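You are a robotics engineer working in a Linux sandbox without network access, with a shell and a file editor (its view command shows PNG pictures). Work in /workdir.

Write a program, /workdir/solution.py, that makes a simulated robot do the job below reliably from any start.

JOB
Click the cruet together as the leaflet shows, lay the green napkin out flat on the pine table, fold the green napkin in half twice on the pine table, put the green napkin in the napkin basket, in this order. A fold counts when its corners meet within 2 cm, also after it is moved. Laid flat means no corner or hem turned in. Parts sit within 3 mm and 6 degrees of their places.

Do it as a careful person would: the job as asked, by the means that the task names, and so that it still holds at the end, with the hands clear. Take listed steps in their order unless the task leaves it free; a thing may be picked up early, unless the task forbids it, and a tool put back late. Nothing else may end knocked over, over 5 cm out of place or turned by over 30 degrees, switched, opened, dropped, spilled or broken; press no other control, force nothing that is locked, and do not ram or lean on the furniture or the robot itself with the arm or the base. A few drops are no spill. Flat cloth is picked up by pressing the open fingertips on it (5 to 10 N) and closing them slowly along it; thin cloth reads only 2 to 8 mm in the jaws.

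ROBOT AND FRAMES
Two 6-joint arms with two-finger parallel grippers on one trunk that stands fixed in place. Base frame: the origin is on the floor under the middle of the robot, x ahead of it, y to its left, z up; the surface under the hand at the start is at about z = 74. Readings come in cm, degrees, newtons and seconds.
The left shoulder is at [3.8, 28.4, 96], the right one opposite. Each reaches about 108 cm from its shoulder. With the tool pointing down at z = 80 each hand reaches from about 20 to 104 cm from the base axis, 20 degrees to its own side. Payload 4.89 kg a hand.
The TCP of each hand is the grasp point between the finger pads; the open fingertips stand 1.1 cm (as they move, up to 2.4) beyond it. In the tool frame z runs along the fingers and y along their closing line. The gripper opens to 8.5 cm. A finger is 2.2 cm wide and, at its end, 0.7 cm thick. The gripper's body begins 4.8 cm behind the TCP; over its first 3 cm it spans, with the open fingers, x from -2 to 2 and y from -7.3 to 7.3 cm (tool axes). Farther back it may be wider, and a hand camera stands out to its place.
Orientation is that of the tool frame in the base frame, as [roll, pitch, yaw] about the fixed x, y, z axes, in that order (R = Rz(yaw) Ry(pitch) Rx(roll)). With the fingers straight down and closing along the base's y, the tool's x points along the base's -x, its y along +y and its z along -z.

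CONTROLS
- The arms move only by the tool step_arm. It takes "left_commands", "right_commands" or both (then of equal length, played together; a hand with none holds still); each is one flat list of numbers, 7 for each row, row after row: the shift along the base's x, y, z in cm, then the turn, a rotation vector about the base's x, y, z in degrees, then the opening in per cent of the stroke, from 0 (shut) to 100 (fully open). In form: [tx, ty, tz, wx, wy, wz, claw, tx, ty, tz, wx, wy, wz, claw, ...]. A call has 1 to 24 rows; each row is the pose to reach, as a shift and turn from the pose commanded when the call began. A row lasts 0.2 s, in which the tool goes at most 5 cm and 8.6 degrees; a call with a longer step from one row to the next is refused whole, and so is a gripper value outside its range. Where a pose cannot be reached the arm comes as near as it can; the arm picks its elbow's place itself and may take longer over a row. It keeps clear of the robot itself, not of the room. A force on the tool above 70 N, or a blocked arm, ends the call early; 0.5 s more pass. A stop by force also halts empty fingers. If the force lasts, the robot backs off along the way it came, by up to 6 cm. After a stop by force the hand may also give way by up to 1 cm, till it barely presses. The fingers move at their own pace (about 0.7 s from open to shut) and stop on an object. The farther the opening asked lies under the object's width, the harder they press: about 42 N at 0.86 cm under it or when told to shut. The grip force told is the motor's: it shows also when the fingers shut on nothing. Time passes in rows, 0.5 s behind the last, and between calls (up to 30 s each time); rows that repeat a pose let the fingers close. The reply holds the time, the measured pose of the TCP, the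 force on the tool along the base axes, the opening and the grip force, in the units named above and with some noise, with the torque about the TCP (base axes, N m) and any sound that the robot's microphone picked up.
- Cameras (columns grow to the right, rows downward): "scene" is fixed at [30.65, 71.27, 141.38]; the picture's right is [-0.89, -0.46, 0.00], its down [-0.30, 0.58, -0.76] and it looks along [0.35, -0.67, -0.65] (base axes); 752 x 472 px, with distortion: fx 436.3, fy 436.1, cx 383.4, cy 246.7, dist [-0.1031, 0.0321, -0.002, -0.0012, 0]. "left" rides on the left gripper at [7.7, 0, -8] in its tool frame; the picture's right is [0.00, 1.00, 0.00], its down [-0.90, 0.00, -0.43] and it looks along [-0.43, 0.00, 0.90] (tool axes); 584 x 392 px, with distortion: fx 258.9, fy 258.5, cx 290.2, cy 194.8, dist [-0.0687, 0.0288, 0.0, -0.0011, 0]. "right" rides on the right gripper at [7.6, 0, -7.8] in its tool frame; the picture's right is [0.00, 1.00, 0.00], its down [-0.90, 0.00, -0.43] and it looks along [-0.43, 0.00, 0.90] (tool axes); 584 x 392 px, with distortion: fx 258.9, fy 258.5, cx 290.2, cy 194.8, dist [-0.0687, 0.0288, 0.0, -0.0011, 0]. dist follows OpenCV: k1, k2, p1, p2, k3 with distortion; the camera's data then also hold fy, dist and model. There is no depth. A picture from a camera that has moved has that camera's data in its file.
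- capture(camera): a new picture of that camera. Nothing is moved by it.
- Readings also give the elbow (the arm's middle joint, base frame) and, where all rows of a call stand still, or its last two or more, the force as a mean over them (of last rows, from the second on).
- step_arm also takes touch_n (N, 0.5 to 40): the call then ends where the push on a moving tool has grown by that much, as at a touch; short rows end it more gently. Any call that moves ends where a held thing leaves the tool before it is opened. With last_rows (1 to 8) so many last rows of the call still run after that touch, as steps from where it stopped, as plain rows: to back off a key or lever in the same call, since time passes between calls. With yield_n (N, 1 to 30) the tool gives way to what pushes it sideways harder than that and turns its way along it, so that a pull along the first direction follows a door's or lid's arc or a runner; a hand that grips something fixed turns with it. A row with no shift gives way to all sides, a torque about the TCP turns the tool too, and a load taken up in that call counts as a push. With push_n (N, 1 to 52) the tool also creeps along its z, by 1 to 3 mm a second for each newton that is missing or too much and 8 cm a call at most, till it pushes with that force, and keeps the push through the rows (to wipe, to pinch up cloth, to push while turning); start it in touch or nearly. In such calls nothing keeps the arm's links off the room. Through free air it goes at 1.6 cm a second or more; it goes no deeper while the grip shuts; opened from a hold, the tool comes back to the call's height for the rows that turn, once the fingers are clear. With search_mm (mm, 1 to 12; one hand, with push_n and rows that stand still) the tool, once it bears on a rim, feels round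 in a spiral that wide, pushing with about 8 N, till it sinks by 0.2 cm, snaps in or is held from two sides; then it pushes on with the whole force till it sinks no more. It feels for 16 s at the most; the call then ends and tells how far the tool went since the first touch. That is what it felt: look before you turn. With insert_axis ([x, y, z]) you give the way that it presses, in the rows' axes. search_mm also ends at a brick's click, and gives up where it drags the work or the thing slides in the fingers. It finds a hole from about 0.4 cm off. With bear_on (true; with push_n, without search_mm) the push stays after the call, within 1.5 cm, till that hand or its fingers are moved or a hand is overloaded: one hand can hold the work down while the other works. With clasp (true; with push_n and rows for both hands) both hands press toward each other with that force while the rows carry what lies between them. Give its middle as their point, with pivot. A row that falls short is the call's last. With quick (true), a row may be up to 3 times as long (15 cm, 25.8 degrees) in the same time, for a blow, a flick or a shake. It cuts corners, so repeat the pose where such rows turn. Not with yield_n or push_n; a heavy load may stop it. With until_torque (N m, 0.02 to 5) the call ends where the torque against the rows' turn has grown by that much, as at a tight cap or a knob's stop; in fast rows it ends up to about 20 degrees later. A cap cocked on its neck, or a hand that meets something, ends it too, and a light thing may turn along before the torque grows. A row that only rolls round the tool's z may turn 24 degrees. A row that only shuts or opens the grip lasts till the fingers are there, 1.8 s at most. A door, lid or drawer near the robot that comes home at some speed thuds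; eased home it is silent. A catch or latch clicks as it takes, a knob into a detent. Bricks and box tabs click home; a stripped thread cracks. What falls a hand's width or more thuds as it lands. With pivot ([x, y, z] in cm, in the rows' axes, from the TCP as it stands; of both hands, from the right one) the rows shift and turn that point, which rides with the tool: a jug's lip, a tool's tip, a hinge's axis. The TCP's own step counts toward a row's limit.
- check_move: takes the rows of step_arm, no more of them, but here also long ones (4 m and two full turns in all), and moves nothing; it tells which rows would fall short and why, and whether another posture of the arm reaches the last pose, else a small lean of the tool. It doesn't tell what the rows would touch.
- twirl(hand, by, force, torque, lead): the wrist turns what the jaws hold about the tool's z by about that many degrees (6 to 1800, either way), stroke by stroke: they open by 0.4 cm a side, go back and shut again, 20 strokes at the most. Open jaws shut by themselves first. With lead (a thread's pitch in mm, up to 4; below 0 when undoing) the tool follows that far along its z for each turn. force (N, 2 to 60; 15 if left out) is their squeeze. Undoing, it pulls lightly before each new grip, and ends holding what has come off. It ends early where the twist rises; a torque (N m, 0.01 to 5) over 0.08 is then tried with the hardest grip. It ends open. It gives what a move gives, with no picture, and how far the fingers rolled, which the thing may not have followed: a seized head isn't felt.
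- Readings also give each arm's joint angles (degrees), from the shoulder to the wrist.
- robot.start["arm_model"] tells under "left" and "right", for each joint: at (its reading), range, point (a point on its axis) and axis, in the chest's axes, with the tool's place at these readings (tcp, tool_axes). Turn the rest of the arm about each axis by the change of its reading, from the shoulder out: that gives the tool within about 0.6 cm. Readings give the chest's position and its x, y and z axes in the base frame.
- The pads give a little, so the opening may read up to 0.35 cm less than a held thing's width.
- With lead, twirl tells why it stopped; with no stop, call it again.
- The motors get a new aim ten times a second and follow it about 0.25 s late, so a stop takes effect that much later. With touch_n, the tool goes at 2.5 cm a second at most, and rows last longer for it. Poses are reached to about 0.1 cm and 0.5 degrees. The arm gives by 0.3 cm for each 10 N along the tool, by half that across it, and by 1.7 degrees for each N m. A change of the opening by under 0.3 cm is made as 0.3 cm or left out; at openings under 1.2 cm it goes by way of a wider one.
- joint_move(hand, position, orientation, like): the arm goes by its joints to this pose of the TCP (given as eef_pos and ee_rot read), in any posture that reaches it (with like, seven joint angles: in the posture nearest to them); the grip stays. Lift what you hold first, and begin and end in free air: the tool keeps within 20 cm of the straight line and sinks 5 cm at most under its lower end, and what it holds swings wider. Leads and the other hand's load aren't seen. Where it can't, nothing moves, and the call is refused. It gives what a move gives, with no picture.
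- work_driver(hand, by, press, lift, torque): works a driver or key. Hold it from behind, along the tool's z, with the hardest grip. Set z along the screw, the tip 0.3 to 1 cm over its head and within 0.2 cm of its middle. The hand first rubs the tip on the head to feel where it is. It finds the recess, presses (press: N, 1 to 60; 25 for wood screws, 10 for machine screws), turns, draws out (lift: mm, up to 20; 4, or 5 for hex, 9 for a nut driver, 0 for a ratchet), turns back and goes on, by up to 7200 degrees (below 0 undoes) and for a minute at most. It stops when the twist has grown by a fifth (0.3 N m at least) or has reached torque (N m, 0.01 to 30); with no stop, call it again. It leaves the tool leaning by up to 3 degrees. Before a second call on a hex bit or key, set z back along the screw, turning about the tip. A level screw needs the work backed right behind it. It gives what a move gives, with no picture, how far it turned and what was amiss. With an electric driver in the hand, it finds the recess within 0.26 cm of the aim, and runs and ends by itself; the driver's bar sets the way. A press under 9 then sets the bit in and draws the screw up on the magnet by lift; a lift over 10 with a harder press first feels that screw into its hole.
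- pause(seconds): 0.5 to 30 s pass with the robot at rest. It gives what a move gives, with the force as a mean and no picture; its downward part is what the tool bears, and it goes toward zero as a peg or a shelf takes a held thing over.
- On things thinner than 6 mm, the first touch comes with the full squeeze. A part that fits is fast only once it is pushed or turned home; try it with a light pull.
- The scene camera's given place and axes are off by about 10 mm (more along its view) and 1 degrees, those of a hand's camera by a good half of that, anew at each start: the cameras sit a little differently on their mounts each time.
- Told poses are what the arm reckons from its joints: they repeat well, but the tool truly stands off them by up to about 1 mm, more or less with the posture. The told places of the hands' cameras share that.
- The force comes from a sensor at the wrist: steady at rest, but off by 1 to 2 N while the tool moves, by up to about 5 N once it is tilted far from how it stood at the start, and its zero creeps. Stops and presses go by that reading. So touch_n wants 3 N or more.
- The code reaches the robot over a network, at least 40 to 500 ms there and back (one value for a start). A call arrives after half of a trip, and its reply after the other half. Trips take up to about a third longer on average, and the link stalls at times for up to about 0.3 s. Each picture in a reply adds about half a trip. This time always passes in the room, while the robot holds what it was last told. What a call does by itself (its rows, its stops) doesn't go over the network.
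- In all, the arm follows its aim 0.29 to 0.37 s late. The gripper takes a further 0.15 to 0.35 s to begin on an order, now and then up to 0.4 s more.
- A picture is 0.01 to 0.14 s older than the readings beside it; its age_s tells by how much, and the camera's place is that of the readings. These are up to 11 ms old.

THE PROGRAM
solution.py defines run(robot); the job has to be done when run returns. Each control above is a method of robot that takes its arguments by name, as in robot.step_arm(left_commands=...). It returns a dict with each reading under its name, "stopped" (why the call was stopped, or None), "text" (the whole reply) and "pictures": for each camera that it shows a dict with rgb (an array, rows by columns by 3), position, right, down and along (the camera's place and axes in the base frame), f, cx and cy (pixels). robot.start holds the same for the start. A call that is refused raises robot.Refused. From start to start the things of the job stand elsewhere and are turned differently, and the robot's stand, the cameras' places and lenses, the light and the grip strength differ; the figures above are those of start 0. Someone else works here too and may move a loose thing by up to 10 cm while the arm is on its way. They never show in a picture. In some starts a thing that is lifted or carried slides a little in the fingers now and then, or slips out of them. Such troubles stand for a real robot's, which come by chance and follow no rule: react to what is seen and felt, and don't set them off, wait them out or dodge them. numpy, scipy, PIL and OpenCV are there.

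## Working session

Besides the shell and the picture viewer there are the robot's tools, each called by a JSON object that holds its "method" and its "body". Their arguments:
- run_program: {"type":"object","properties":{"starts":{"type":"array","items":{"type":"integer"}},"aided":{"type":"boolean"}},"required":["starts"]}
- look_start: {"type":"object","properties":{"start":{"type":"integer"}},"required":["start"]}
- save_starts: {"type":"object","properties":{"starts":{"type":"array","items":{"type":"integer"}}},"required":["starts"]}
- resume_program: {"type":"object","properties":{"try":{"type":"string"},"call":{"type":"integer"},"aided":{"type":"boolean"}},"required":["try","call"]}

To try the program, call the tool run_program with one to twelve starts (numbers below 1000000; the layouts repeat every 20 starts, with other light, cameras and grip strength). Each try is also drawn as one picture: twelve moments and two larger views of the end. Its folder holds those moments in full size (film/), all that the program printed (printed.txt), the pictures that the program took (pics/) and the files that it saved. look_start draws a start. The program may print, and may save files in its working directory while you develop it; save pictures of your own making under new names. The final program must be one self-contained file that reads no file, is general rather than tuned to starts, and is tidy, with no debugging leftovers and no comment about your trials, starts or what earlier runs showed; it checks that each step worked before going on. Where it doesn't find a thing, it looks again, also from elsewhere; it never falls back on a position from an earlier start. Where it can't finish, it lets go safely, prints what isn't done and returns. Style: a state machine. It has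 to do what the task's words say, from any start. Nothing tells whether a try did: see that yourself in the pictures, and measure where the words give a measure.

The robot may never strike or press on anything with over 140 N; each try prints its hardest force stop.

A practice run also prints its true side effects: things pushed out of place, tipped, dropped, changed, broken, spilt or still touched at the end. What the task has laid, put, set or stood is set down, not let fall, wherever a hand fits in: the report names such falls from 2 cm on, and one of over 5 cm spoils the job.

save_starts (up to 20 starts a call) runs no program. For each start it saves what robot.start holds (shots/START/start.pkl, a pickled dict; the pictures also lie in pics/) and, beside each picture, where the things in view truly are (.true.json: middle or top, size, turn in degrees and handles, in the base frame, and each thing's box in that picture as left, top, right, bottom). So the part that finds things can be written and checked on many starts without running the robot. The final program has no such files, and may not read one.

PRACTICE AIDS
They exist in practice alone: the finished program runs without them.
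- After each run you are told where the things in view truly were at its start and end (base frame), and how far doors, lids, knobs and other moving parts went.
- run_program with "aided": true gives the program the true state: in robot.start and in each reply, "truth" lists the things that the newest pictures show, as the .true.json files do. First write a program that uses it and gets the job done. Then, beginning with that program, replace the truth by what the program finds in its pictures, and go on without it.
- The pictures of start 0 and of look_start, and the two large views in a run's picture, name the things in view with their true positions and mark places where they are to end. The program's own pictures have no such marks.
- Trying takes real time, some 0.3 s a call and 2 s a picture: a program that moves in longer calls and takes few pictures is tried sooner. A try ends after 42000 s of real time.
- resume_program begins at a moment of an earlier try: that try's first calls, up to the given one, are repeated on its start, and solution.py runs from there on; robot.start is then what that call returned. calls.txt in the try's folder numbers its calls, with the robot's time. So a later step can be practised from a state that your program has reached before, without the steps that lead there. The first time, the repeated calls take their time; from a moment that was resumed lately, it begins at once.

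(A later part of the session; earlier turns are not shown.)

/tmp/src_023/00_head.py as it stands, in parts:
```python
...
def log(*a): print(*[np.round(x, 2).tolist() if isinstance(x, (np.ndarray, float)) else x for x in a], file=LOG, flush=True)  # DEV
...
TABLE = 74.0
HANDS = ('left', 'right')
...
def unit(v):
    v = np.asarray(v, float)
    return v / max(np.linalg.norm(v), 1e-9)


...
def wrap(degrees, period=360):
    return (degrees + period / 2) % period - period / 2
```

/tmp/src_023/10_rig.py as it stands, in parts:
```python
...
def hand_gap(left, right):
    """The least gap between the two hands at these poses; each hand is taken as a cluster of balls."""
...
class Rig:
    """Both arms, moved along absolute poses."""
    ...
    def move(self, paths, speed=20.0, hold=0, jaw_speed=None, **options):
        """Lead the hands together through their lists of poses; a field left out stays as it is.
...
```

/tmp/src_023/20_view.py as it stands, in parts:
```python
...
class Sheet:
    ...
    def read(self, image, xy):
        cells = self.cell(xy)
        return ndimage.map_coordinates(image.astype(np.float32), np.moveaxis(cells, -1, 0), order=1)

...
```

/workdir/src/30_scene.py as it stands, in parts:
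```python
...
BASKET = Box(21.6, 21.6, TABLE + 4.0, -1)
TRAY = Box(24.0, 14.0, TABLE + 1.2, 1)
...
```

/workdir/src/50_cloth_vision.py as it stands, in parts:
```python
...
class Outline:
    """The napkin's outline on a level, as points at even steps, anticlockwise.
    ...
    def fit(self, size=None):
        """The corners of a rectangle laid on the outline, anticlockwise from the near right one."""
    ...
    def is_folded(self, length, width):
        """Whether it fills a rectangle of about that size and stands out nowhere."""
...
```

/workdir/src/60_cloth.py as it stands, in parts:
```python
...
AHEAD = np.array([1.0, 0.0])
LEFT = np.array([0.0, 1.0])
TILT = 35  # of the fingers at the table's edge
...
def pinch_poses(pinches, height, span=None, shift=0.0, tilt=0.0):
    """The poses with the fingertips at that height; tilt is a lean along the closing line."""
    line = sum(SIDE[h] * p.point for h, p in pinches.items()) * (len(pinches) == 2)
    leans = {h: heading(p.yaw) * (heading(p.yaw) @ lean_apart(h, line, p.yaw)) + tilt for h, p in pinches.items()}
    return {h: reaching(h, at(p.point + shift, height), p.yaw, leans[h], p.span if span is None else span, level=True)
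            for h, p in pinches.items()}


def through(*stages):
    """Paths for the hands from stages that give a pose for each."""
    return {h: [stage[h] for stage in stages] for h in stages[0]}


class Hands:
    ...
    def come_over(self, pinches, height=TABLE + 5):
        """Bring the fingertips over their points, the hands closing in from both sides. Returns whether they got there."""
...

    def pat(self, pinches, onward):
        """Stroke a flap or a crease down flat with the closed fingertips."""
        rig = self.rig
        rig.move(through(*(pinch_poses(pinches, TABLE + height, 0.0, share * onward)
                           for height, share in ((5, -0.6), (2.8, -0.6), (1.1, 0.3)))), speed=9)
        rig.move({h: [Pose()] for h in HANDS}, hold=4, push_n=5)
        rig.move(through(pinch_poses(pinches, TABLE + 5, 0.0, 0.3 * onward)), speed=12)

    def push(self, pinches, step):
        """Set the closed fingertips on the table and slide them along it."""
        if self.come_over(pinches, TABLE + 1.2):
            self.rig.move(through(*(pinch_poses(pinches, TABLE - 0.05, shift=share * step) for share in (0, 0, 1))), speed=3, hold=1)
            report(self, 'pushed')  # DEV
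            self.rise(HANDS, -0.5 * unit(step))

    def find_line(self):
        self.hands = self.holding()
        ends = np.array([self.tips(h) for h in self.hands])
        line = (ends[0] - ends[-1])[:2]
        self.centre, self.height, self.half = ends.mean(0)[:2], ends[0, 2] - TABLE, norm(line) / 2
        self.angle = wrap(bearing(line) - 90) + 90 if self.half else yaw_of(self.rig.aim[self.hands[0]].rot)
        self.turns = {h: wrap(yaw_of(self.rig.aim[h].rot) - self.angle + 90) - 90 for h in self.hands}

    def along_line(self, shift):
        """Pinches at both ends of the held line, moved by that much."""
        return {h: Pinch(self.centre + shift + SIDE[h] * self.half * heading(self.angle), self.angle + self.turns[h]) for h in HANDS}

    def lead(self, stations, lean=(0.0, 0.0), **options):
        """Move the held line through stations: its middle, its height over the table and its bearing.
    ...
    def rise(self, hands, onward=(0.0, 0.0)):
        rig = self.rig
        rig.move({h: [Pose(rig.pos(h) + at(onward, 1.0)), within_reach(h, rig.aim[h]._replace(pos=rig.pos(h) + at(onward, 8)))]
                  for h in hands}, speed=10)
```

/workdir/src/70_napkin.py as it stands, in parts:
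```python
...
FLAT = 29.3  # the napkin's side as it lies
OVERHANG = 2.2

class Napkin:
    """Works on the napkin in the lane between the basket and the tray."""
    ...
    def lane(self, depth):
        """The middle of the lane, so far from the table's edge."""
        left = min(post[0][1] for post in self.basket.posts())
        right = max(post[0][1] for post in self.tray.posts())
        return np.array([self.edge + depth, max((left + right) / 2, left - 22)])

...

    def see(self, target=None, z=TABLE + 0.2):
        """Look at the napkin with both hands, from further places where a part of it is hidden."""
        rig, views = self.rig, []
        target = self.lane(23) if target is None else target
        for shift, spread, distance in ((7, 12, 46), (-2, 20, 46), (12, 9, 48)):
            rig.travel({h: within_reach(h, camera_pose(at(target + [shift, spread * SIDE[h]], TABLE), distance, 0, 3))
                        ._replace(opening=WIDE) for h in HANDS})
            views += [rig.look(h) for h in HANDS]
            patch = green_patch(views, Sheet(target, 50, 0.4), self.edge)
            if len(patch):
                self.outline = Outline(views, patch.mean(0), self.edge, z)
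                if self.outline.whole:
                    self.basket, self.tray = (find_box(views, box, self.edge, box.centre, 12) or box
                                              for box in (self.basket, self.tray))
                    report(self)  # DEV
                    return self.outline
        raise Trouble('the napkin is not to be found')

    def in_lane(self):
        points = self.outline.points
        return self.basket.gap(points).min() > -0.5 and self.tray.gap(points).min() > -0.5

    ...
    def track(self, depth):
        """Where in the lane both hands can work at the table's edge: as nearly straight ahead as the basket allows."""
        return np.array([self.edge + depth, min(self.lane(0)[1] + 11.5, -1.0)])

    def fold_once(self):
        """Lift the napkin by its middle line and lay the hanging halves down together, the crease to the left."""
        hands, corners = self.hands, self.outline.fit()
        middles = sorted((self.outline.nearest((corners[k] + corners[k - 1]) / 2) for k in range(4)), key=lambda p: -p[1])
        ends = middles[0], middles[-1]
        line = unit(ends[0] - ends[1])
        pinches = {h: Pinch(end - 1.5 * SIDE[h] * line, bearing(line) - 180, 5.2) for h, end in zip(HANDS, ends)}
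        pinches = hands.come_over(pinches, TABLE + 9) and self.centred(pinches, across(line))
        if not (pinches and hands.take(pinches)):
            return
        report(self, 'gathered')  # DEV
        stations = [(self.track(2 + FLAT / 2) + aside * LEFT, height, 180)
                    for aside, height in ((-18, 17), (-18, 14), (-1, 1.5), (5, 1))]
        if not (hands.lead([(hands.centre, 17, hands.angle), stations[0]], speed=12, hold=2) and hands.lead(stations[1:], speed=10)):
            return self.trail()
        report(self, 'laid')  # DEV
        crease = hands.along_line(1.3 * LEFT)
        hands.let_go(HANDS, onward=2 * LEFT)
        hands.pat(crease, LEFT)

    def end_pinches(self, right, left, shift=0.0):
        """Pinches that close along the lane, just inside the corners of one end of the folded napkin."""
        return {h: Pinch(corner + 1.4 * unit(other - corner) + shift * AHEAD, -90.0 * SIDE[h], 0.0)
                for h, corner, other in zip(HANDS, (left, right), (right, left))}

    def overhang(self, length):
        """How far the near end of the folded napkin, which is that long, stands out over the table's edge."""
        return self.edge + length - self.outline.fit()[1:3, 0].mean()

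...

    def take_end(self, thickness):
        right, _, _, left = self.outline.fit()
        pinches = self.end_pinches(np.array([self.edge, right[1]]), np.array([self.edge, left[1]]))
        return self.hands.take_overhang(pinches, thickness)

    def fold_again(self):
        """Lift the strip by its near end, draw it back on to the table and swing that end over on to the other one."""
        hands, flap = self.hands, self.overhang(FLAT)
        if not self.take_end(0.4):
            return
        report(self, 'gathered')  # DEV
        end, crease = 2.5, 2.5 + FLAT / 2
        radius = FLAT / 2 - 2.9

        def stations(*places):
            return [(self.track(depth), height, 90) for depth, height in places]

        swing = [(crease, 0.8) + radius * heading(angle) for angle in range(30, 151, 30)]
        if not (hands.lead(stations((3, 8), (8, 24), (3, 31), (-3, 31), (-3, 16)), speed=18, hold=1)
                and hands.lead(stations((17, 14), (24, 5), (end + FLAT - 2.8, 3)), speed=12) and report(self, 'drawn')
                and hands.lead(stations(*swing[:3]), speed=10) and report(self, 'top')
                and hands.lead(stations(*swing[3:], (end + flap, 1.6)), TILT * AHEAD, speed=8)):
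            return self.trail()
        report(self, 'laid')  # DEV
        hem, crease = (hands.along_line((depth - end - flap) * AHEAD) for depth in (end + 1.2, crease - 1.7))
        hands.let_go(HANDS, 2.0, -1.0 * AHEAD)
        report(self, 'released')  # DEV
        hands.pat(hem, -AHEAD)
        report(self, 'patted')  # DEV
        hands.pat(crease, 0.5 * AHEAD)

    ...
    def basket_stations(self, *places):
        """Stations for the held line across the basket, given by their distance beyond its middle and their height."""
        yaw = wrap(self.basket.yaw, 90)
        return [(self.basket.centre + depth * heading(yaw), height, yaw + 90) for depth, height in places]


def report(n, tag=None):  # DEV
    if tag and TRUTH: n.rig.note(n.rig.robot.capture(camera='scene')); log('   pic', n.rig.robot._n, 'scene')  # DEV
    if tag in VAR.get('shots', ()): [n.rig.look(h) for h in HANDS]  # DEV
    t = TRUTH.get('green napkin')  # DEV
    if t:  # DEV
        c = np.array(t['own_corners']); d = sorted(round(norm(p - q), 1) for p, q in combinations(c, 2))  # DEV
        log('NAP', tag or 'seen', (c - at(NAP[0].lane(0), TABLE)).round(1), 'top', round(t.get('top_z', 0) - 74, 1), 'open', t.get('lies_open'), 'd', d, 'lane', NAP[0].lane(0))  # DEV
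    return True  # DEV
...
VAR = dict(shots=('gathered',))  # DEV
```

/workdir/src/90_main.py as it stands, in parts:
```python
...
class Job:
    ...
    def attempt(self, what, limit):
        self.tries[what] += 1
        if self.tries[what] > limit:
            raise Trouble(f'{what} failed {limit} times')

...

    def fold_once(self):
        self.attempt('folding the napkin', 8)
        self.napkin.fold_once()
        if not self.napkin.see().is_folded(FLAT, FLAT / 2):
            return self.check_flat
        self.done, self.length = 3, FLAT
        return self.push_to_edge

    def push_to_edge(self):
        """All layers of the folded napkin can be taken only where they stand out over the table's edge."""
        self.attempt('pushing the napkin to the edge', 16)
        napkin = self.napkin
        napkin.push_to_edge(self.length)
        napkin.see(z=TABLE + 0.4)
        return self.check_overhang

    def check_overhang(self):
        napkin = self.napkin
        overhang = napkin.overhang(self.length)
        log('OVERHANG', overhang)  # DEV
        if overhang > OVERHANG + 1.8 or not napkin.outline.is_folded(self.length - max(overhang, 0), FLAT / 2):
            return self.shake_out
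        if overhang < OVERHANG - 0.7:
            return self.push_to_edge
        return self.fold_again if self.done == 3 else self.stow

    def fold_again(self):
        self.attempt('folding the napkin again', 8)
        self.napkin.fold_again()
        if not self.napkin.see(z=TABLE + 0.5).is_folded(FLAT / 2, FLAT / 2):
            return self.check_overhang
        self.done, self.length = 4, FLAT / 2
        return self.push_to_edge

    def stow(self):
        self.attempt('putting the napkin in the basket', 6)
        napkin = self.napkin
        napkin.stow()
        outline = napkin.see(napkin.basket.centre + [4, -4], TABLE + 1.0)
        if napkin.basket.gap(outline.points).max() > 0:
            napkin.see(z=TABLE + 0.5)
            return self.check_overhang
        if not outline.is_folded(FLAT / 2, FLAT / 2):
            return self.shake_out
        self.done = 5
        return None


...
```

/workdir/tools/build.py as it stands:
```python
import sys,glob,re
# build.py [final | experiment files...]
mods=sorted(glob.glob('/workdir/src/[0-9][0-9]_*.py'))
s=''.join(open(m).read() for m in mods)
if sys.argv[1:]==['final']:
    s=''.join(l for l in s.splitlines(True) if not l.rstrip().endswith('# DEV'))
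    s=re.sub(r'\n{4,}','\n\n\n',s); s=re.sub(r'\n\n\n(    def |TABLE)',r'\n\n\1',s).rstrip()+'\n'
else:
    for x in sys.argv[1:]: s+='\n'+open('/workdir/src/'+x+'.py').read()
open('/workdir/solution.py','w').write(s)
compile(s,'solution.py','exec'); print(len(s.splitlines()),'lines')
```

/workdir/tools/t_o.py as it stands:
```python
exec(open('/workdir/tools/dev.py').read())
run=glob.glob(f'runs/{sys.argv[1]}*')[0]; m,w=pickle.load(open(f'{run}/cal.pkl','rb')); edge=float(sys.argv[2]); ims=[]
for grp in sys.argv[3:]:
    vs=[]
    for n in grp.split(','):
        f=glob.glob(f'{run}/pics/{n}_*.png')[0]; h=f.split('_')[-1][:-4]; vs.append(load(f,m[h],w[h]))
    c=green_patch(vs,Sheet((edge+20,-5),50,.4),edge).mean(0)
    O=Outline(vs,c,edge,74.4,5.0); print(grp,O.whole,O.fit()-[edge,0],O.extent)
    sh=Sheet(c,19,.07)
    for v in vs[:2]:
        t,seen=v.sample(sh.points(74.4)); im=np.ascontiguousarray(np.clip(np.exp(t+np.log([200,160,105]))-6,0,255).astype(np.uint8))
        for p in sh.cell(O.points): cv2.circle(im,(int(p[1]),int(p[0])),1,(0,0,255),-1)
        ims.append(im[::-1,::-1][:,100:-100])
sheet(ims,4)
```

View /workdir/v/a.png

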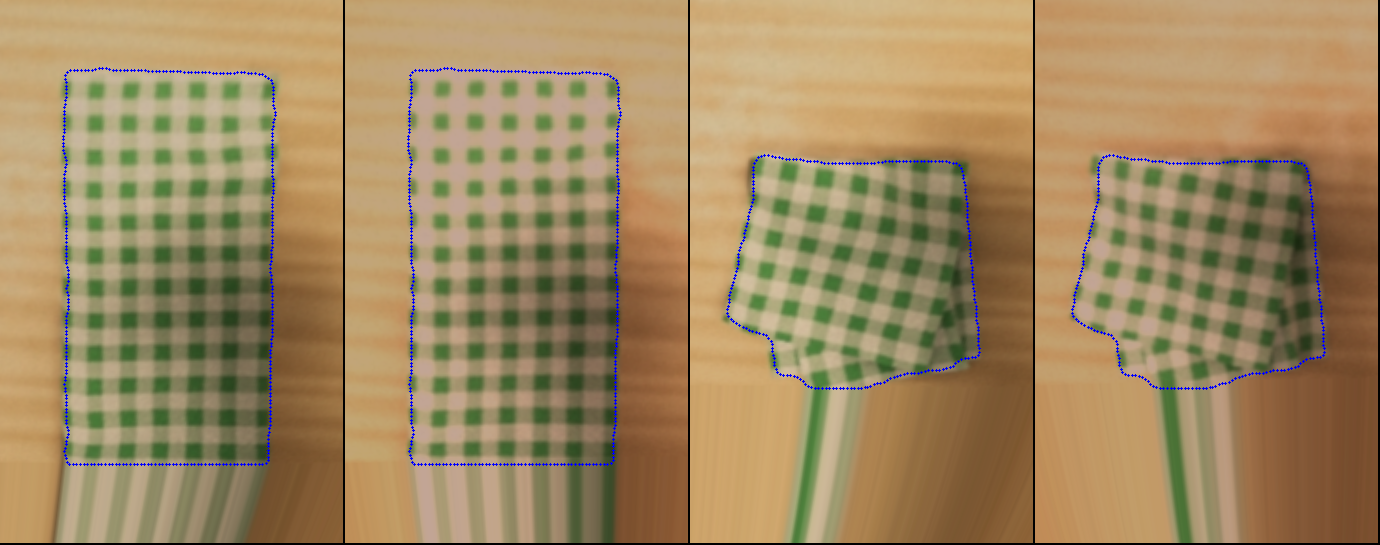

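```bash
cd /workdir && python3 tools/t_o.py 035 36.5 232,233 274,275 && python3 - <<'E'
p='/workdir/src/70_napkin.py'; s=open(p).read()
s=s.replace('''    def see(self, target=None, z=TABLE + 0.2):
        """Look at the napkin with both hands, from further places where a part of it is hidden."""
''','''    def see(self, target=None, z=TABLE + 0.2, beyond=0.0):
        """Look at the napkin with both hands, from further places where a part of it is hidden."""
''')
s=s.replace("Outline(views, patch.mean(0), self.edge, z)","Outline(views, patch.mean(0), self.edge, z, beyond)")
s=s.replace('''    def in_lane(self):''','''    def see_folded(self):
        return self.see(self.track(15), TABLE + 0.4, 5.0)

    def in_lane(self):''')
s=s.replace('''        stations = [(self.track(2 + FLAT / 2) + aside''','''        stations = [(self.track(FLAT / 2 - OVERHANG) + aside''')
s=s.replace('''        crease = hands.along_line(1.3 * LEFT)
''','''        hands.half -= 2.5
        crease = hands.along_line(1.3 * LEFT + 1.5 * AHEAD)
''')
old=s[s.index('    def overhang(self, length)'):s.index('    def take_end')]
new='''    def overhang(self):
        """How far the two near corners of the folded napkin stand out over the table's edge."""
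        return self.edge - self.outline.fit()[[0, 3], 0]

    def push_to_edge(self):
        near_right, right, left, near_left = self.outline.fit()
        pinches = self.end_pinches(right, left, 2.0)
        self.hands.push(pinches, {h: (self.edge - OVERHANG - 1.5 - near[0]) * AHEAD for h, near in zip(HANDS, (near_left, near_right))})

'''
s=s.replace(old,new)
s=s.replace("hands, flap = self.hands, self.overhang(FLAT)","hands, flap = self.hands, self.overhang().mean()")
open(p,'w').write(s)
p='/workdir/src/60_cloth.py'; s=open(p).read()
old=s[s.index('    def push(self'):s.index('    def find_line')]
new='''    def push(self, pinches, steps):
        """Set the closed fingertips on the table and slide each along it by its step."""
        ends = {h: p._replace(point=p.point + steps[h]) for h, p in pinches.items()}
        if self.come_over(pinches, TABLE + 1.2):
            self.rig.move(through(*(pinch_poses(places, TABLE - 0.05) for places in (pinches, ends))), speed=3, hold=1)
            report(self, 'pushed')  # DEV
            self.rise(HANDS, -0.5 * unit(steps['left']))

'''
s=s.replace(old,new); open(p,'w').write(s)
p='/workdir/src/90_main.py'; s=open(p).read()
old=s[s.index('    def fold_once(self)'):s.index('    def stow(self)')]
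new='''    def fold_once(self):
        self.attempt('folding the napkin', 8)
        self.napkin.fold_once()
        if not self.napkin.see_folded().is_folded(FLAT, FLAT / 2):
            self.napkin.see()
            return self.check_flat
        self.done = 3
        return self.check_overhang

    def check_overhang(self):
        """All layers of the folded napkin can be taken only where they stand out over the table's edge."""
        napkin = self.napkin
        overhang = napkin.overhang()
        log('OVERHANG', overhang)  # DEV
        if overhang.max() > OVERHANG + 2 or not napkin.outline.is_folded(FLAT if self.done == 3 else FLAT / 2, FLAT / 2):
            return self.shake_out
        if overhang.min() < OVERHANG - 0.6:
            return self.push_to_edge
        return self.fold_again if self.done == 3 else self.stow

    def push_to_edge(self):
        self.attempt('pushing the napkin to the edge', 16)
        self.napkin.push_to_edge()
        self.napkin.see_folded()
        return self.check_overhang

    def fold_again(self):
        self.attempt('folding the napkin again', 8)
        self.napkin.fold_again()
        if self.napkin.see_folded().is_folded(FLAT / 2, FLAT / 2):
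            self.done = 4
        return self.check_overhang

'''
s=s.replace(old,new).replace("            napkin.see(z=TABLE + 0.5)\n","            napkin.see_folded()\n"); open(p,'w').write(s)
E
cd /workdir; cat > src/x28.py <<'E'
def trial(job):
    n=job.napkin; VAR.update(shots=('under','raised','gathered','laid','released'))
    n.track=lambda d:np.array([n.edge+d,-5.])
    n.see_folded(); job.done=3; state=job.check_overhang
    while state and state!=job.shake_out and job.rig.reply['time']<540:
        log('STATE',state.__name__); state=state()
E
python3 tools/build.py xs x28
```

```text
232,233 True [[ -1.03 -15.11]
 [ 27.75 -15.38]
 [ 27.88  -1.04]
 [ -0.89  -0.77]] [28.77 14.34]
274,275 True [[  1.26 -13.16]
 [ 16.4  -12.62]
 [ 15.86   2.52]
 [  0.72   1.98]] [15.15 15.15]
1811 lines
```

View /workdir/v/a.png

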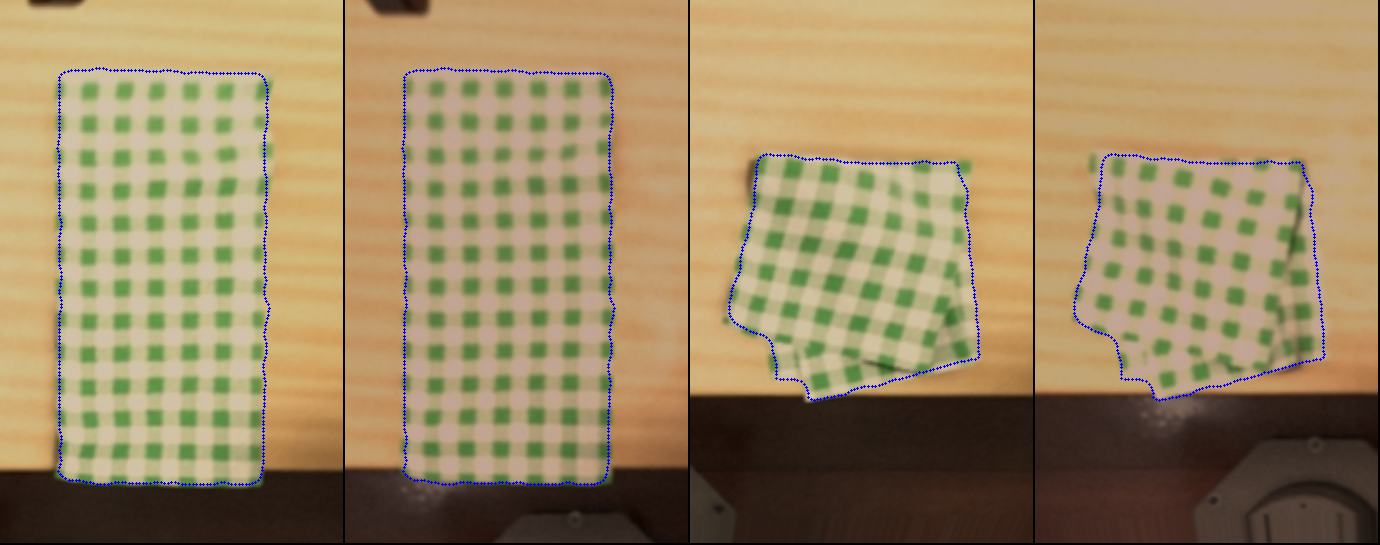

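```bash
cd /workdir && sed -i 's/^OVERHANG = 2.2/OVERHANG = 2.5/' src/70_napkin.py && python3 tools/build.py xs x28
```

```text
1811 lines
```

{"method": "resume_program", "body": {"try": "024_start3", "call": 178, "aided": true}}

```text
start 3: the program ran to its end; ended at 400 s after 27 calls; force stops 0; side effects: none; picture: runs/036_start3/film.png
truly, at the start (base frame, cm): cruet stand middle [53.6, -14.8, 75.5], turned 118.0 degrees; cruet salt pot middle [53.5, -38.4, 76.9], turned -83.0 degrees; cruet pepper pot middle [52.7, -31.6, 76.9], turned -83.0 degrees; pick holder middle [60.9, -37.4, 77.1], turned -83.0 degrees; cruet handle middle [60.1, -30.7, 80.4], turned -83.0 degrees; white cruet top middle [45.2, -32.5, 75.1], turned -83.0 degrees; black cruet top middle [46.0, -39.3, 75.1], turned -83.0 degrees; green napkin middle [52.0, 8.2, 75.6], its own corners [[62.2, 11.2, 75.0], [58.3, 0.2, 74.1], [56.8, 0.4, 77.2], [37.0, 13.9, 74.1]], 38% lying open; pine table top [77.5, -20.5, 74.0], turned -90.0 degrees; linen basket top [51.7, 32.5, 74.5], turned -90.0 degrees; cruet tray middle [53.1, -35.0, 75.7], turned -83.0 degrees; napkin basket middle [51.7, 32.5, 76.0], turned -90.0 degrees
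truly, at the end (base frame, cm): cruet stand middle [55.1, -53.6, 75.5], turned 114.0 degrees; cruet salt pot middle [53.5, -38.4, 76.9], turned -83.0 degrees; cruet pepper pot middle [52.7, -31.6, 76.9], turned -83.0 degrees; pick holder middle [60.9, -37.4, 77.1], turned -83.0 degrees; cruet handle middle [60.1, -30.7, 80.4], turned -83.0 degrees; white cruet top middle [45.2, -32.5, 75.1], turned -83.0 degrees; black cruet top middle [46.0, -39.3, 75.1], turned -83.0 degrees; green napkin middle [50.2, -7.8, 74.4], its own corners [[59.2, -1.1, 74.3], [37.7, -0.9, 74.1], [37.9, -0.7, 74.2], [59.7, -1.3, 74.7]], 39% lying open; pine table top [77.5, -20.5, 74.0], turned -90.0 degrees; linen basket top [51.7, 32.5, 74.5], turned -90.0 degrees; cruet tray middle [53.1, -35.0, 75.7], turned -83.0 degrees; napkin basket middle [51.7, 32.5, 76.0], turned -90.0 degrees
```

```bash
cd /workdir && grep -v '^box' runs/036*/log.txt | grep -v '^   pic' | cut -c1-200 | head -120; ls runs/036*/pics | grep png | tr '\n' ' '
```

```text
#2 t=348.9 l [48.23, 6.97, 108.15] F[0.3, -0.5, 0.3] w8.53 g0.0 r [48.18, -16.99, 108.22] F[-0.6, -0.6, 1.4] w8.53 g0.0   
NAP seen [[32.5, -0.8, 0.1], [3.0, -0.5, 0.2], [3.1, -0.3, 0.3], [32.1, -0.2, 0.1]] top 1.5 open 0.51 d [0.2, 0.7, 29.0, 29.1, 29.4, 29.5] lane [36.5, -0.6]
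STATE check_overhang
OVERHANG [-2.83, -2.75]
FOLDED? [29.16, 14.31] [29.62, 14.9] 0.96
STATE push_to_edge
#5 t=354.3 l [70.34, 4.68, 88.36] F[-0.2, 0.3, 0.0] w0.0 g21.9 r [70.49, -20.9, 88.39] F[-0.9, -0.3, 1.4] w0.0 g24.8   
#6 t=356.3 l [70.42, -2.14, 77.65] F[0.5, -0.1, 0.3] w0.0 g22.6 r [70.43, -14.09, 77.66] F[-0.9, -1.1, 0.2] w0.0 g24.0   
#7 t=360.4 l [63.67, -2.12, 76.49] F[2.5, 0.3, 3.5] w0.0 g22.8 r [63.65, -14.13, 76.56] F[0.7, -0.9, 3.8] w0.0 g24.1   
NAP pushed [[26.5, -0.7, 0.0], [1.2, -0.3, 0.1], [1.4, -0.1, 0.2], [26.4, -0.3, 0.1]] top 3.2 open 0.46 d [0.3, 0.4, 25.0, 25.1, 25.2, 25.3] lane [36.5, -0.6]
#9 t=362.5 l [64.17, -2.05, 84.5] F[0.0, -0.1, -0.3] w0.0 g23.3 r [64.11, -14.14, 84.51] F[-1.5, 0.0, -0.1] w0.0 g24.7   
#10 t=366.4 l [48.17, 6.95, 108.18] F[0.3, 0.2, -0.2] w8.47 g0.0 r [48.17, -17.02, 108.19] F[-0.6, 0.4, 0.5] w8.53 g0.0   
NAP seen [[28.9, -0.6, 0.1], [1.2, -0.3, 0.1], [1.4, -0.1, 0.2], [29.5, -0.5, 0.2]] top 1.8 open 0.5 d [0.3, 0.6, 27.5, 27.7, 28.1, 28.3] lane [36.5, -0.6]
STATE check_overhang
OVERHANG [-0.81, -1.04]
FOLDED? [28.14, 14.44] [28.48, 15.11] 0.96
STATE push_to_edge
#13 t=371.6 l [67.74, 4.38, 88.37] F[-0.7, 0.1, -0.1] w0.0 g23.4 r [67.37, -21.22, 88.38] F[-1.1, -0.8, 0.5] w0.0 g24.4   
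#14 t=373.6 l [67.61, -2.44, 77.65] F[0.4, 0.1, 0.2] w0.0 g23.6 r [67.48, -14.45, 77.65] F[-1.1, -1.1, 0.6] w0.0 g24.4   
#15 t=377.1 l [62.58, -2.41, 76.47] F[1.5, 1.0, 2.9] w0.0 g22.7 r [62.66, -14.44, 76.55] F[0.9, -0.8, 3.0] w0.0 g24.2   
NAP pushed [[25.4, -0.6, 0.1], [1.2, -0.3, 0.1], [1.4, -0.1, 0.2], [25.4, -0.5, 0.2]] top 3.4 open 0.44 d [0.1, 0.3, 24.0, 24.0, 24.2, 24.2] lane [36.5, -0.6]
#17 t=379.2 l [63.06, -2.41, 84.44] F[0.3, 0.1, -0.3] w0.0 g23.3 r [63.09, -14.44, 84.51] F[-1.1, -0.6, 0.6] w0.0 g24.0   
#18 t=383.0 l [48.19, 6.94, 108.21] F[0.3, -0.3, -0.3] w8.53 g0.0 r [48.16, -16.92, 108.2] F[-1.0, -0.5, 0.6] w8.53 g0.1   
NAP seen [[26.3, -0.5, 0.1], [1.2, -0.3, 0.1], [1.4, -0.1, 0.2], [26.5, -0.6, 0.2]] top 3.3 open 0.45 d [0.2, 0.3, 24.9, 25.1, 25.1, 25.3] lane [36.5, -0.6]
STATE check_overhang
OVERHANG [-0.79, -1.04]
FOLDED? [25.08, 14.43] [25.55, 14.85] 0.96
STATE push_to_edge
#21 t=388.1 l [64.75, 4.38, 88.33] F[0.0, 0.2, 0.0] w0.0 g24.4 r [64.29, -21.27, 88.41] F[-0.5, 0.0, 0.7] w0.0 g15.9   
#22 t=390.1 l [64.61, -2.37, 77.64] F[0.1, 0.3, 0.1] w0.0 g24.0 r [64.38, -14.46, 77.64] F[-0.1, -0.6, 0.6] w0.0 g16.2   
#23 t=393.6 l [59.54, -2.41, 76.49] F[1.6, 0.2, 2.6] w0.0 g24.2 r [59.64, -14.51, 76.54] F[0.7, -0.1, 2.8] w0.0 g16.5   
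NAP pushed [[21.9, -0.6, 0.1], [1.2, -0.3, 0.1], [1.4, -0.1, 0.2], [22.1, -0.6, 0.2]] top 2.6 open 0.39 d [0.2, 0.3, 20.5, 20.7, 20.7, 20.9] lane [36.5, -0.6]
#25 t=395.8 l [60.03, -2.4, 84.49] F[0.2, -0.2, -0.6] w0.0 g24.1 r [60.11, -14.53, 84.57] F[-0.7, 0.1, -0.2] w0.0 g16.3   
#26 t=399.6 l [48.18, 7.0, 108.18] F[0.3, -0.4, -0.1] w8.53 g0.0 r [48.15, -16.97, 108.25] F[0.3, -1.0, 0.7] w8.53 g0.0   
NAP seen [[22.7, -0.5, 0.3], [1.2, -0.3, 0.1], [1.4, -0.1, 0.2], [23.2, -0.7, 0.7]] top 2.6 open 0.39 d [0.3, 0.7, 21.3, 21.5, 21.8, 22.0] lane [36.5, -0.6]
STATE check_overhang
OVERHANG [-0.71, -1.11]
FOLDED? [21.99, 14.43] [22.46, 14.81] 0.96
219_left.png 220_right.png 224_scene.png 227_left.png 228_right.png 232_scene.png 235_left.png 236_right.png 240_scene.png 243_left.png 244_right.png 
```

```bash
cd /workdir; cat src/x27.py; cat runs/033*/log.txt | cut -c1-220 | head -60; cat src/x19.py | head -20; grep -n "lane\|box" runs/024_start3/log.txt | head -4
```

```text
def run(robot):
    r=Rig(robot); first=True
    for edge in (31.5,36.5,51.5):
      for y in (-22,-14,-6,2,10):
        out=[]
        for tau in (25,35,45,55):
            cmd={}
            for h in HANDS:
                flat=[]
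                for x,z,t in ((edge+5,86,0),(edge-2,80,tau),(edge-1,73.5,tau)):
                    rot=down(-90*SIDE[h],lean=(t,-SIDE[h]*4)); pos=np.array([x,y+6*SIDE[h],z])-2.2*rot[:,2]; b=r.aim[h]
                    flat+=[*(pos-b.pos),*Rotation.from_matrix(rot@b.rot.T).as_rotvec(degrees=True),50]
                cmd[h+'_commands']=[float(v) for v in flat]
            o=robot.check_move(**cmd); log(edge,y,tau,o['text'][:330].replace('\n',' | '))
31.5 -22 25 right hand would fall short: row 2, 3 (row 2: the arm would meet the robot's body; short by 5.1 cm and 14.0 degrees; no clear posture reaches the last pose from here; it does with the tool turned by [-9.0, -1
31.5 -22 35 right hand would fall short: row 2, 3 (row 2: the arm would meet the robot's body; short by 6.3 cm and 23.0 degrees; no clear posture reaches the last pose from here; it does with the tool turned by [-12.0, 0
31.5 -22 45 right hand would fall short: row 2, 3 (row 2: the arm would meet the robot's body; short by 7.2 cm and 33.0 degrees; no clear posture reaches the last pose from here; it does with the tool turned by [-11.0, 0
31.5 -22 55 left hand would fall short: row 3 (row 3: the arm would meet the robot's body; short by 2.7 cm and 0.0 degrees; no clear posture reaches the last pose from here; it does with the tool turned by [0.0, 15.0, -1
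31.5 -14 25 right hand would fall short: row 2, 3 (row 2: the arm would meet the robot's body; short by 2.5 cm and 6.0 degrees; another posture of the arm reaches the last pose)
31.5 -14 35 right hand would fall short: row 2, 3 (row 2: the arm would meet the robot's body; short by 4.0 cm and 15.0 degrees; another posture of the arm reaches the last pose)
31.5 -14 45 right hand would fall short: row 2, 3 (row 2: the arm would meet the robot's body; short by 5.2 cm and 24.0 degrees; another posture of the arm reaches the last pose)
31.5 -14 55 left hand would fall short: row 3 (row 3: the arm would meet the robot's body; short by 3.3 cm and 0.0 degrees; no clear posture reaches the last pose from here; it does with the tool turned by [0.0, 15.0, -1
31.5 -6 25 every row is in reach
31.5 -6 35 every row is in reach
31.5 -6 45 right hand would fall short: row 3 (row 3: the arm would meet the robot's body; short by 0.5 cm and 0.0 degrees; no clear posture reaches the last pose from here; it does with the tool turned by [-11.0, 0.0, -
31.5 -6 55 left hand would fall short: row 3 (row 3: the arm would meet the robot's body; short by 4.0 cm and 0.0 degrees; no clear posture reaches the last pose from here; it does with the tool turned by [0.0, 15.0, -1.
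31.5 2 25 every row is in reach
31.5 2 35 every row is in reach
31.5 2 45 every row is in reach
31.5 2 55 left hand would fall short: row 3 (row 3: the arm would meet the robot's body; short by 4.7 cm and 0.0 degrees; no clear posture reaches the last pose from here; it does with the tool turned by [0.0, 15.0, -1.0
31.5 10 25 left hand would fall short: row 3 (row 3: the arm would meet the robot's body; short by 6.6 cm and 0.0 degrees; another posture of the arm reaches the last pose)
31.5 10 35 left hand would fall short: row 2, 3 (row 2: the arm would meet the robot's body; short by 2.0 cm and 7.0 degrees; no clear posture reaches the last pose from here; it does with the tool turned by [0.0, 15.0, 
31.5 10 45 left hand would fall short: row 2, 3 (row 2: the arm would meet the robot's body; short by 3.3 cm and 14.0 degrees; no clear posture reaches the last pose from here; it does with the tool turned by [0.0, 15.0,
31.5 10 55 left hand would fall short: row 2, 3 (row 2: the arm would meet the robot's body; short by 4.2 cm and 22.0 degrees; no clear posture reaches the last pose from here; it does with the tool turned by [6.0, 11.0,
36.5 -22 25 right hand would fall short: row 2, 3 (row 2: the arm would meet the robot's body; short by 3.1 cm and 9.0 degrees; another posture of the arm reaches the last pose)
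36.5 -22 35 right hand would fall short: row 2, 3 (row 2: the arm would meet the robot's body; short by 4.6 cm and 17.0 degrees; no clear posture reaches the last pose from here; it does with the tool turned by [-8.0, -1
36.5 -22 45 right hand would fall short: row 2, 3 (row 2: the arm would meet the robot's body; short by 5.8 cm and 26.0 degrees; no clear posture reaches the last pose from here; it does with the tool turned by [-7.0, -1
36.5 -22 55 left hand would fall short: row 3 (row 3: the arm would meet the robot's body; short by 2.5 cm and 0.0 degrees; no clear posture reaches the last pose from here; it does with the tool turned by [0.0, 15.0, -1
36.5 -14 25 right hand would fall short: row 2, 3 (row 2: the arm would meet the robot's body; short by 0.5 cm and 1.0 degrees; another posture of the arm reaches the last pose)
36.5 -14 35 right hand would fall short: row 2, 3 (row 2: the arm would meet the robot's body; short by 2.3 cm and 8.0 degrees; no clear posture reaches the last pose from here; it does with the tool turned by [0.0, -15.
36.5 -14 45 right hand would fall short: row 2, 3 (row 2: the arm would meet the robot's body; short by 3.7 cm and 16.0 degrees; no clear posture reaches the last pose from here; it does with the tool turned by [0.0, -15
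36.5 -14 55 left hand would fall short: row 3 (row 3: the arm would meet the robot's body; short by 3.0 cm and 0.0 degrees; no clear posture reaches the last pose from here; it does with the tool turned by [0.0, 15.0, -1
36.5 -6 25 every row is in reach
36.5 -6 35 every row is in reach
36.5 -6 45 every row is in reach
36.5 -6 55 left hand would fall short: row 3 (row 3: the arm would meet the robot's body; short by 3.7 cm and 0.0 degrees; no clear posture reaches the last pose from here; it does with the tool turned by [0.0, 15.0, -1.
36.5 2 25 every row is in reach
36.5 2 35 every row is in reach
36.5 2 45 every row is in reach
36.5 2 55 left hand would fall short: row 3 (row 3: the arm would meet the robot's body; short by 4.7 cm and 0.0 degrees; no clear posture reaches the last pose from here; it does with the tool turned by [0.0, 15.0, -1.0
36.5 10 25 every row is in reach
36.5 10 35 every row is in reach
36.5 10 45 left hand would fall short: row 3 (row 3: the arm would meet the robot's body; short by 3.6 cm and 0.0 degrees; no clear posture reaches the last pose from here; it does with the tool turned by [0.0, 15.0, -1.
36.5 10 55 left hand would fall short: row 2, 3 (row 2: the arm would meet the robot's body; short by 0.7 cm and 3.0 degrees; no clear posture reaches the last pose from here; it does with the tool turned by [6.0, 11.0, 
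51.5 -22 25 every row is in reach
51.5 -22 35 every row is in reach
51.5 -22 45 every row is in reach
51.5 -22 55 right hand would fall short: row 2, 3 (row 2: the arm would meet the robot's body; short by 0.3 cm and 2.0 degrees; no clear posture reaches the last pose from here; it does with the tool turned by [0.0, -15.
51.5 -14 25 every row is in reach
51.5 -14 35 every row is in reach
51.5 -14 45 every row is in reach
51.5 -14 55 every row is in reach
51.5 -6 25 every row is in reach
51.5 -6 35 every row is in reach
51.5 -6 45 every row is in reach
51.5 -6 55 every row is in reach
51.5 2 25 every row is in reach
51.5 2 35 every row is in reach
51.5 2 45 every row is in reach
51.5 2 55 every row is in reach
51.5 10 25 every row is in reach
51.5 10 35 every row is in reach
51.5 10 45 every row is in reach
51.5 10 55 every row is in reach
SKIP=900
def run(robot):
    import traceback
    job=Job(robot); r=job.rig
    r.mount={'left':np.array([-0.2445,-0.2058,-0.003,0.0193,0.0121,-0.1297]),'right':np.array([0.3969,-0.0023,0.0179,0.041,0.545,-0.418])}
    r.wood={'left':np.array([5.485,5.3375,5.024]),'right':np.array([5.561,5.493,5.170])}
    __import__('pickle').dump((r.mount,r.wood),open('cal.pkl','wb'))
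    n=job.napkin=Napkin(r,36.5,BASKET._replace(centre=np.array([51.8,32.65]),yaw=0.),TRAY._replace(centre=np.array([53,-34.85]),yaw=7.))
    VAR.update(shots=('gathered','hanging','laid'),on1=2,f2=(5,7,1.2,0,0),stow=(1,4.5,6,1.8,1.5))
    try:
        n.see(); log(n.outline.flaws()); log('STATE fold_once'); n.fold_once(); n.see().is_folded(30,15)
        log('STATE fold_again'); n.fold_again(); n.see(z=TABLE+.5).is_folded(15,15)
        log('STATE stow'); n.stow(); n.see(n.basket.centre+[4,-4],TABLE+1).is_folded(15,15)
    except Exception: log(traceback.format_exc()); print('ERR')
4:box 21.6 [51.35, 32.15] 0.0 0.91
5:box 14.0 [53.15, -35.0] 7.0 1.03
6:NAP seen [[3.1, -10.9, 0.1], [6.7, 18.4, 0.1], [35.7, 14.3, 0.3], [32.4, -14.2, 0.1]] top 1.0 open 1.0 d [28.7, 29.3, 29.5, 29.5, 41.2, 41.5] lane [36.5, -0.65]
24:NAP hanging [[32.4, 9.0, 3.8], [3.2, 10.9, 4.1], [3.0, 11.3, 4.2], [31.9, 9.3, 4.1]] top 18.7 open 0.11 d [0.5, 0.7, 28.7, 29.0, 29.3, 29.5] lane [36.5, -0.65]
```

```bash
cd /workdir && cat > src/x29.py <<'E'
def run(robot):
    r=Rig(robot); base=dict(r.aim); got={h:[] for h in HANDS}
    def move(paths,**k):
        for h in paths: got[h]+=paths[h]
    r.move=move
    def check(tag):
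        cmd={}
        for h in HANDS:
            flat=[]; b=base[h]
            for p in got[h][:24]: flat+=[*(p.pos-b.pos),*Rotation.from_matrix(p.rot@b.rot.T).as_rotvec(degrees=True),0]
            cmd[h+'_commands']=[float(v) for v in flat]
        gap=min(hand_gap(*(p._replace(opening=0.) for p in ps)) for ps in zip(*got.values()))
        try: t=robot.check_move(**cmd)['text']
        except Exception as e: t=str(e)
        log(tag,len(got['left']),round(gap,1),'ok' if t.startswith('every row') else t[:260].replace('\n',' | '))
        for h in HANDS: got[h].clear()
    for edge,ly in ((31.5,-10.5),(31.5,-15.5),(31.5,-5),(36.5,-15.5),(36.5,-.5),(41.5,4.5),(51.5,-15.5),(51.5,-5.5)):
        n=Napkin(r,edge,BASKET._replace(centre=np.array([edge+15,ly+33]),yaw=0.),TRAY._replace(centre=np.array([edge+16,ly-34]),yaw=90.))
        H=n.hands; H.hands=list(HANDS); H.holding=lambda *a:list(HANDS)
        H.centre,H.height,H.angle,H.half,H.turns=n.lane(20),12,90,13.1,{'left':-90.,'right':-90.}
        H.turns={h:wrap(0-90+90)-90 for h in HANDS}
        H.turns={h:wrap(-90-90+90)-90+180*0 for h in HANDS}
        H.turns={h:-180. for h in HANDS}
        st=[(n.track(FLAT/2-OVERHANG)+a*LEFT,z,180) for a,z in ((-18,17),(-18,14),(-1,1.5),(5,1))]
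        H.lead([(H.centre,17,90)]+st); check(f'{edge} {ly} fold1')
        H.centre,H.height,H.angle,H.half,H.turns=n.track(0),8,90,6,{'left':-180.,'right':0.}
        H.lead([(n.track(d),z,90) for d,z in ((3,8),(8,24),(3,31),(-3,31),(-3,16),(17,14),(24,5),(29,3),(17,13))]); H.lead([(n.track(2),1.6,90)],TILT*AHEAD); check(f'{edge} {ly} fold2')
        H.centre,H.height=n.track(0),8
        H.lead([(n.track(3),8,90),(n.track(6),20,90)]+n.basket_stations((-7,22),(-13,20),(-13,14.5),(-9,10),(-4,6.5),(2,4.5),(5,1.9))); check(f'{edge} {ly} stow')
E
python3 tools/build.py x29; grep -n "self.turns\b" src/60_cloth.py | head -3; grep -E "^#|PINCH" runs/024_start3/log.txt | head -3 | cut -c1-150
```

```text
1782 lines
155:        self.turns = {h: wrap(yaw_of(self.rig.aim[h].rot) - self.angle + 90) - 90 for h in self.hands}
159:        return {h: Pinch(self.centre + shift + SIDE[h] * self.half * heading(self.angle), self.angle + self.turns[h]) for h in HANDS}
172:                    paths[h].append(reaching(h, at(middle + SIDE[h] * arm, TABLE + level), turn + self.turns[h],
#2 t=305.2 l [56.25, 11.9, 108.11] F[0.6, -0.3, 0.2] w8.53 g0.0 r [56.25, -12.17, 108.17] F[-0.7, 0.0, 0.6] w8.47 g0.0   
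#5 t=311.6 l [58.26, 21.46, 87.99] F[0.0, 0.0, 0.0] w5.05 g0.2 r [53.4, -18.51, 88.1] F[-0.1, -0.4, 0.7] w4.99 g0.2   
#6 t=313.5 l [57.41, 14.49, 81.02] F[0.0, 0.0, 0.3] w5.05 g0.0 r [54.23, -11.55, 81.03] F[-0.5, 0.1, 0.8] w4.99 g0.1   
```

{"method": "run_program", "body": {"starts": [4], "aided": true}}

```text
start 4: the program ran to its end; ended at 6 s after 24 calls; force stops 0; side effects: none; picture: runs/037_start4/film.png
truly, at the start (base frame, cm): cruet stand middle [48.1, -23.1, 75.5], turned 33.0 degrees; cruet salt pot middle [49.0, -47.4, 76.9], turned -89.0 degrees; cruet pepper pot middle [48.9, -40.6, 76.9], turned -89.0 degrees; pick holder middle [56.5, -47.2, 77.1], turned -89.0 degrees; cruet handle middle [56.4, -40.5, 80.4], turned -89.0 degrees; white cruet top middle [41.4, -40.7, 75.1], turned -89.0 degrees; black cruet top middle [41.5, -47.5, 75.1], turned -89.0 degrees; green napkin middle [47.0, -1.8, 75.6], its own corners [[57.2, 1.2, 75.0], [53.3, -9.8, 74.1], [51.8, -9.6, 77.2], [32.0, 3.9, 74.1]], 38% lying open; pine table top [72.5, -30.5, 74.0], turned -90.0 degrees; linen basket top [46.7, 22.5, 74.5], turned -90.0 degrees; cruet tray middle [49.0, -44.0, 75.7], turned -89.0 degrees; napkin basket middle [46.7, 22.5, 76.0], turned -90.0 degrees
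truly, at the end (base frame, cm): cruet stand middle [48.1, -23.1, 75.5], turned 33.0 degrees; cruet salt pot middle [49.0, -47.4, 76.9], turned -89.0 degrees; cruet pepper pot middle [48.9, -40.6, 76.9], turned -89.0 degrees; pick holder middle [56.5, -47.2, 77.1], turned -89.0 degrees; cruet handle middle [56.4, -40.5, 80.4], turned -89.0 degrees; white cruet top middle [41.4, -40.7, 75.1], turned -89.0 degrees; black cruet top middle [41.5, -47.5, 75.1], turned -89.0 degrees; green napkin middle [47.0, -1.8, 75.6], its own corners [[57.2, 1.2, 75.0], [53.3, -9.8, 74.1], [51.8, -9.6, 77.2], [32.0, 3.9, 74.1]], 38% lying open; pine table top [72.5, -30.5, 74.0], turned -90.0 degrees; linen basket top [46.7, 22.5, 74.5], turned -90.0 degrees; cruet tray middle [49.0, -44.0, 75.7], turned -89.0 degrees; napkin basket middle [46.7, 22.5, 76.0], turned -90.0 degrees
```

```bash
cd /workdir && cat runs/037*/log.txt | cut -c1-280
```

```text
31.5 -10.5 fold1 11 10.9 ok
31.5 -10.5 fold2 10 4.1 ok
31.5 -10.5 stow 9 4.3 ok
31.5 -15.5 fold1 11 10.9 ok
31.5 -15.5 fold2 10 4.1 ok
31.5 -15.5 stow 9 4.3 ok
31.5 -5 fold1 11 10.9 ok
31.5 -5 fold2 10 4.1 ok
31.5 -5 stow 9 4.3 ok
36.5 -15.5 fold1 11 10.9 ok
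36.5 -15.5 fold2 10 4.1 ok
36.5 -15.5 stow 9 4.3 ok
36.5 -0.5 fold1 11 10.9 ok
36.5 -0.5 fold2 10 4.1 ok
36.5 -0.5 stow 9 4.3 ok
41.5 4.5 fold1 11 10.9 ok
41.5 4.5 fold2 10 4.1 ok
41.5 4.5 stow 9 4.3 ok
51.5 -15.5 fold1 11 10.9 ok
51.5 -15.5 fold2 10 4.1 ok
51.5 -15.5 stow 9 4.3 ok
51.5 -5.5 fold1 11 10.9 ok
51.5 -5.5 fold2 10 4.1 ok
51.5 -5.5 stow 9 4.3 ok
```

```bash
cd /workdir && python3 - <<'E'
p='/workdir/src/60_cloth.py'; s=open(p).read()
old=s[s.index('    def pat(self'):s.index('    def push(self')]
new='''    def pat(self, pinches, onward, level):
        """Stroke a flap or a crease down to that level with the closed fingertips."""
        self.rig.move(through(*(pinch_poses(pinches, TABLE + height, 0.0, share * onward)
                                for height, share in ((5, -0.6), (2.8, -0.6), (1.2, 0.3)))), speed=9)
        self.rig.move(through(pinch_poses(pinches, TABLE + level, 0.0, 0.3 * onward)), speed=2.5, hold=2)
        self.rig.move(through(pinch_poses(pinches, TABLE + 5, 0.0, 0.3 * onward)), speed=12)

'''
s=s.replace(old,new); open(p,'w').write(s)
p='/workdir/src/70_napkin.py'; s=open(p).read()
s=s.replace("hands.pat(crease, LEFT)","report(self, 'released')  # DEV\n        hands.pat(crease, LEFT, 0.2)").replace("hands.pat(hem, -AHEAD)","hands.pat(hem, -AHEAD, 0.45)").replace("hands.pat(crease, 0.5 * AHEAD)","hands.pat(crease, 0.5 * AHEAD, 0.45)")
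open(p,'w').write(s)
p='/workdir/src/90_main.py'; s=open(p).read()
s=s.replace('''        if overhang.min() < OVERHANG - 0.6:
            return self.push_to_edge
''','''        if overhang.min() < OVERHANG - 0.8:
            return self.shake_out if self.done == 3 else self.push_to_edge
''')
open(p,'w').write(s)
E
cat > src/x30.py <<'E'
def trial(job):
    n=job.napkin; VAR.update(shots=('pushed','under','raised','gathered','laid','released'))
    n.see(); job.done=2; state=job.fold_once
    while state and state not in (job.shake_out,job.check_flat) and job.rig.reply['time']<540:
        log('STATE',state.__name__); state=state()
E
python3 tools/build.py xs x30
```

```text
1810 lines
```

{"method": "resume_program", "body": {"try": "015_start3", "call": 160, "aided": true}}

```text
start 3: the program ran to its end; ended at 417 s after 71 calls; force stops 0; side effects: none; picture: runs/038_start3/film.png
truly, at the start (base frame, cm): cruet stand middle [53.6, -14.8, 75.5], turned 118.0 degrees; cruet salt pot middle [53.5, -38.4, 76.9], turned -83.0 degrees; cruet pepper pot middle [52.7, -31.6, 76.9], turned -83.0 degrees; pick holder middle [60.9, -37.4, 77.1], turned -83.0 degrees; cruet handle middle [60.1, -30.7, 80.4], turned -83.0 degrees; white cruet top middle [45.2, -32.5, 75.1], turned -83.0 degrees; black cruet top middle [46.0, -39.3, 75.1], turned -83.0 degrees; green napkin middle [52.0, 8.2, 75.6], its own corners [[62.2, 11.2, 75.0], [58.3, 0.2, 74.1], [56.8, 0.4, 77.2], [37.0, 13.9, 74.1]], 38% lying open; pine table top [77.5, -20.5, 74.0], turned -90.0 degrees; linen basket top [51.7, 32.5, 74.5], turned -90.0 degrees; cruet tray middle [53.1, -35.0, 75.7], turned -83.0 degrees; napkin basket middle [51.7, 32.5, 76.0], turned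 -90.0 degrees
truly, at the end (base frame, cm): cruet stand middle [55.1, -53.6, 75.5], turned 114.0 degrees; cruet salt pot middle [53.5, -38.4, 76.9], turned -83.0 degrees; cruet pepper pot middle [52.7, -31.6, 76.9], turned -83.0 degrees; pick holder middle [60.9, -37.4, 77.1], turned -83.0 degrees; cruet handle middle [60.1, -30.7, 80.4], turned -83.0 degrees; white cruet top middle [45.2, -32.5, 75.1], turned -83.0 degrees; black cruet top middle [46.0, -39.3, 75.1], turned -83.0 degrees; green napkin middle [46.2, -0.3, 74.4], its own corners [[41.3, -7.5, 74.1], [37.5, -6.7, 74.1], [40.7, -5.8, 74.1], [41.5, -7.2, 74.2]], 30% lying open; pine table top [77.5, -20.5, 74.0], turned -90.0 degrees; linen basket top [51.7, 32.5, 74.5], turned -90.0 degrees; napkin basket middle [51.7, 32.5, 76.0], turned -90.0 degrees; cruet tray middle [53.1, -35.0, 75.7], turned -83.0 degrees
```

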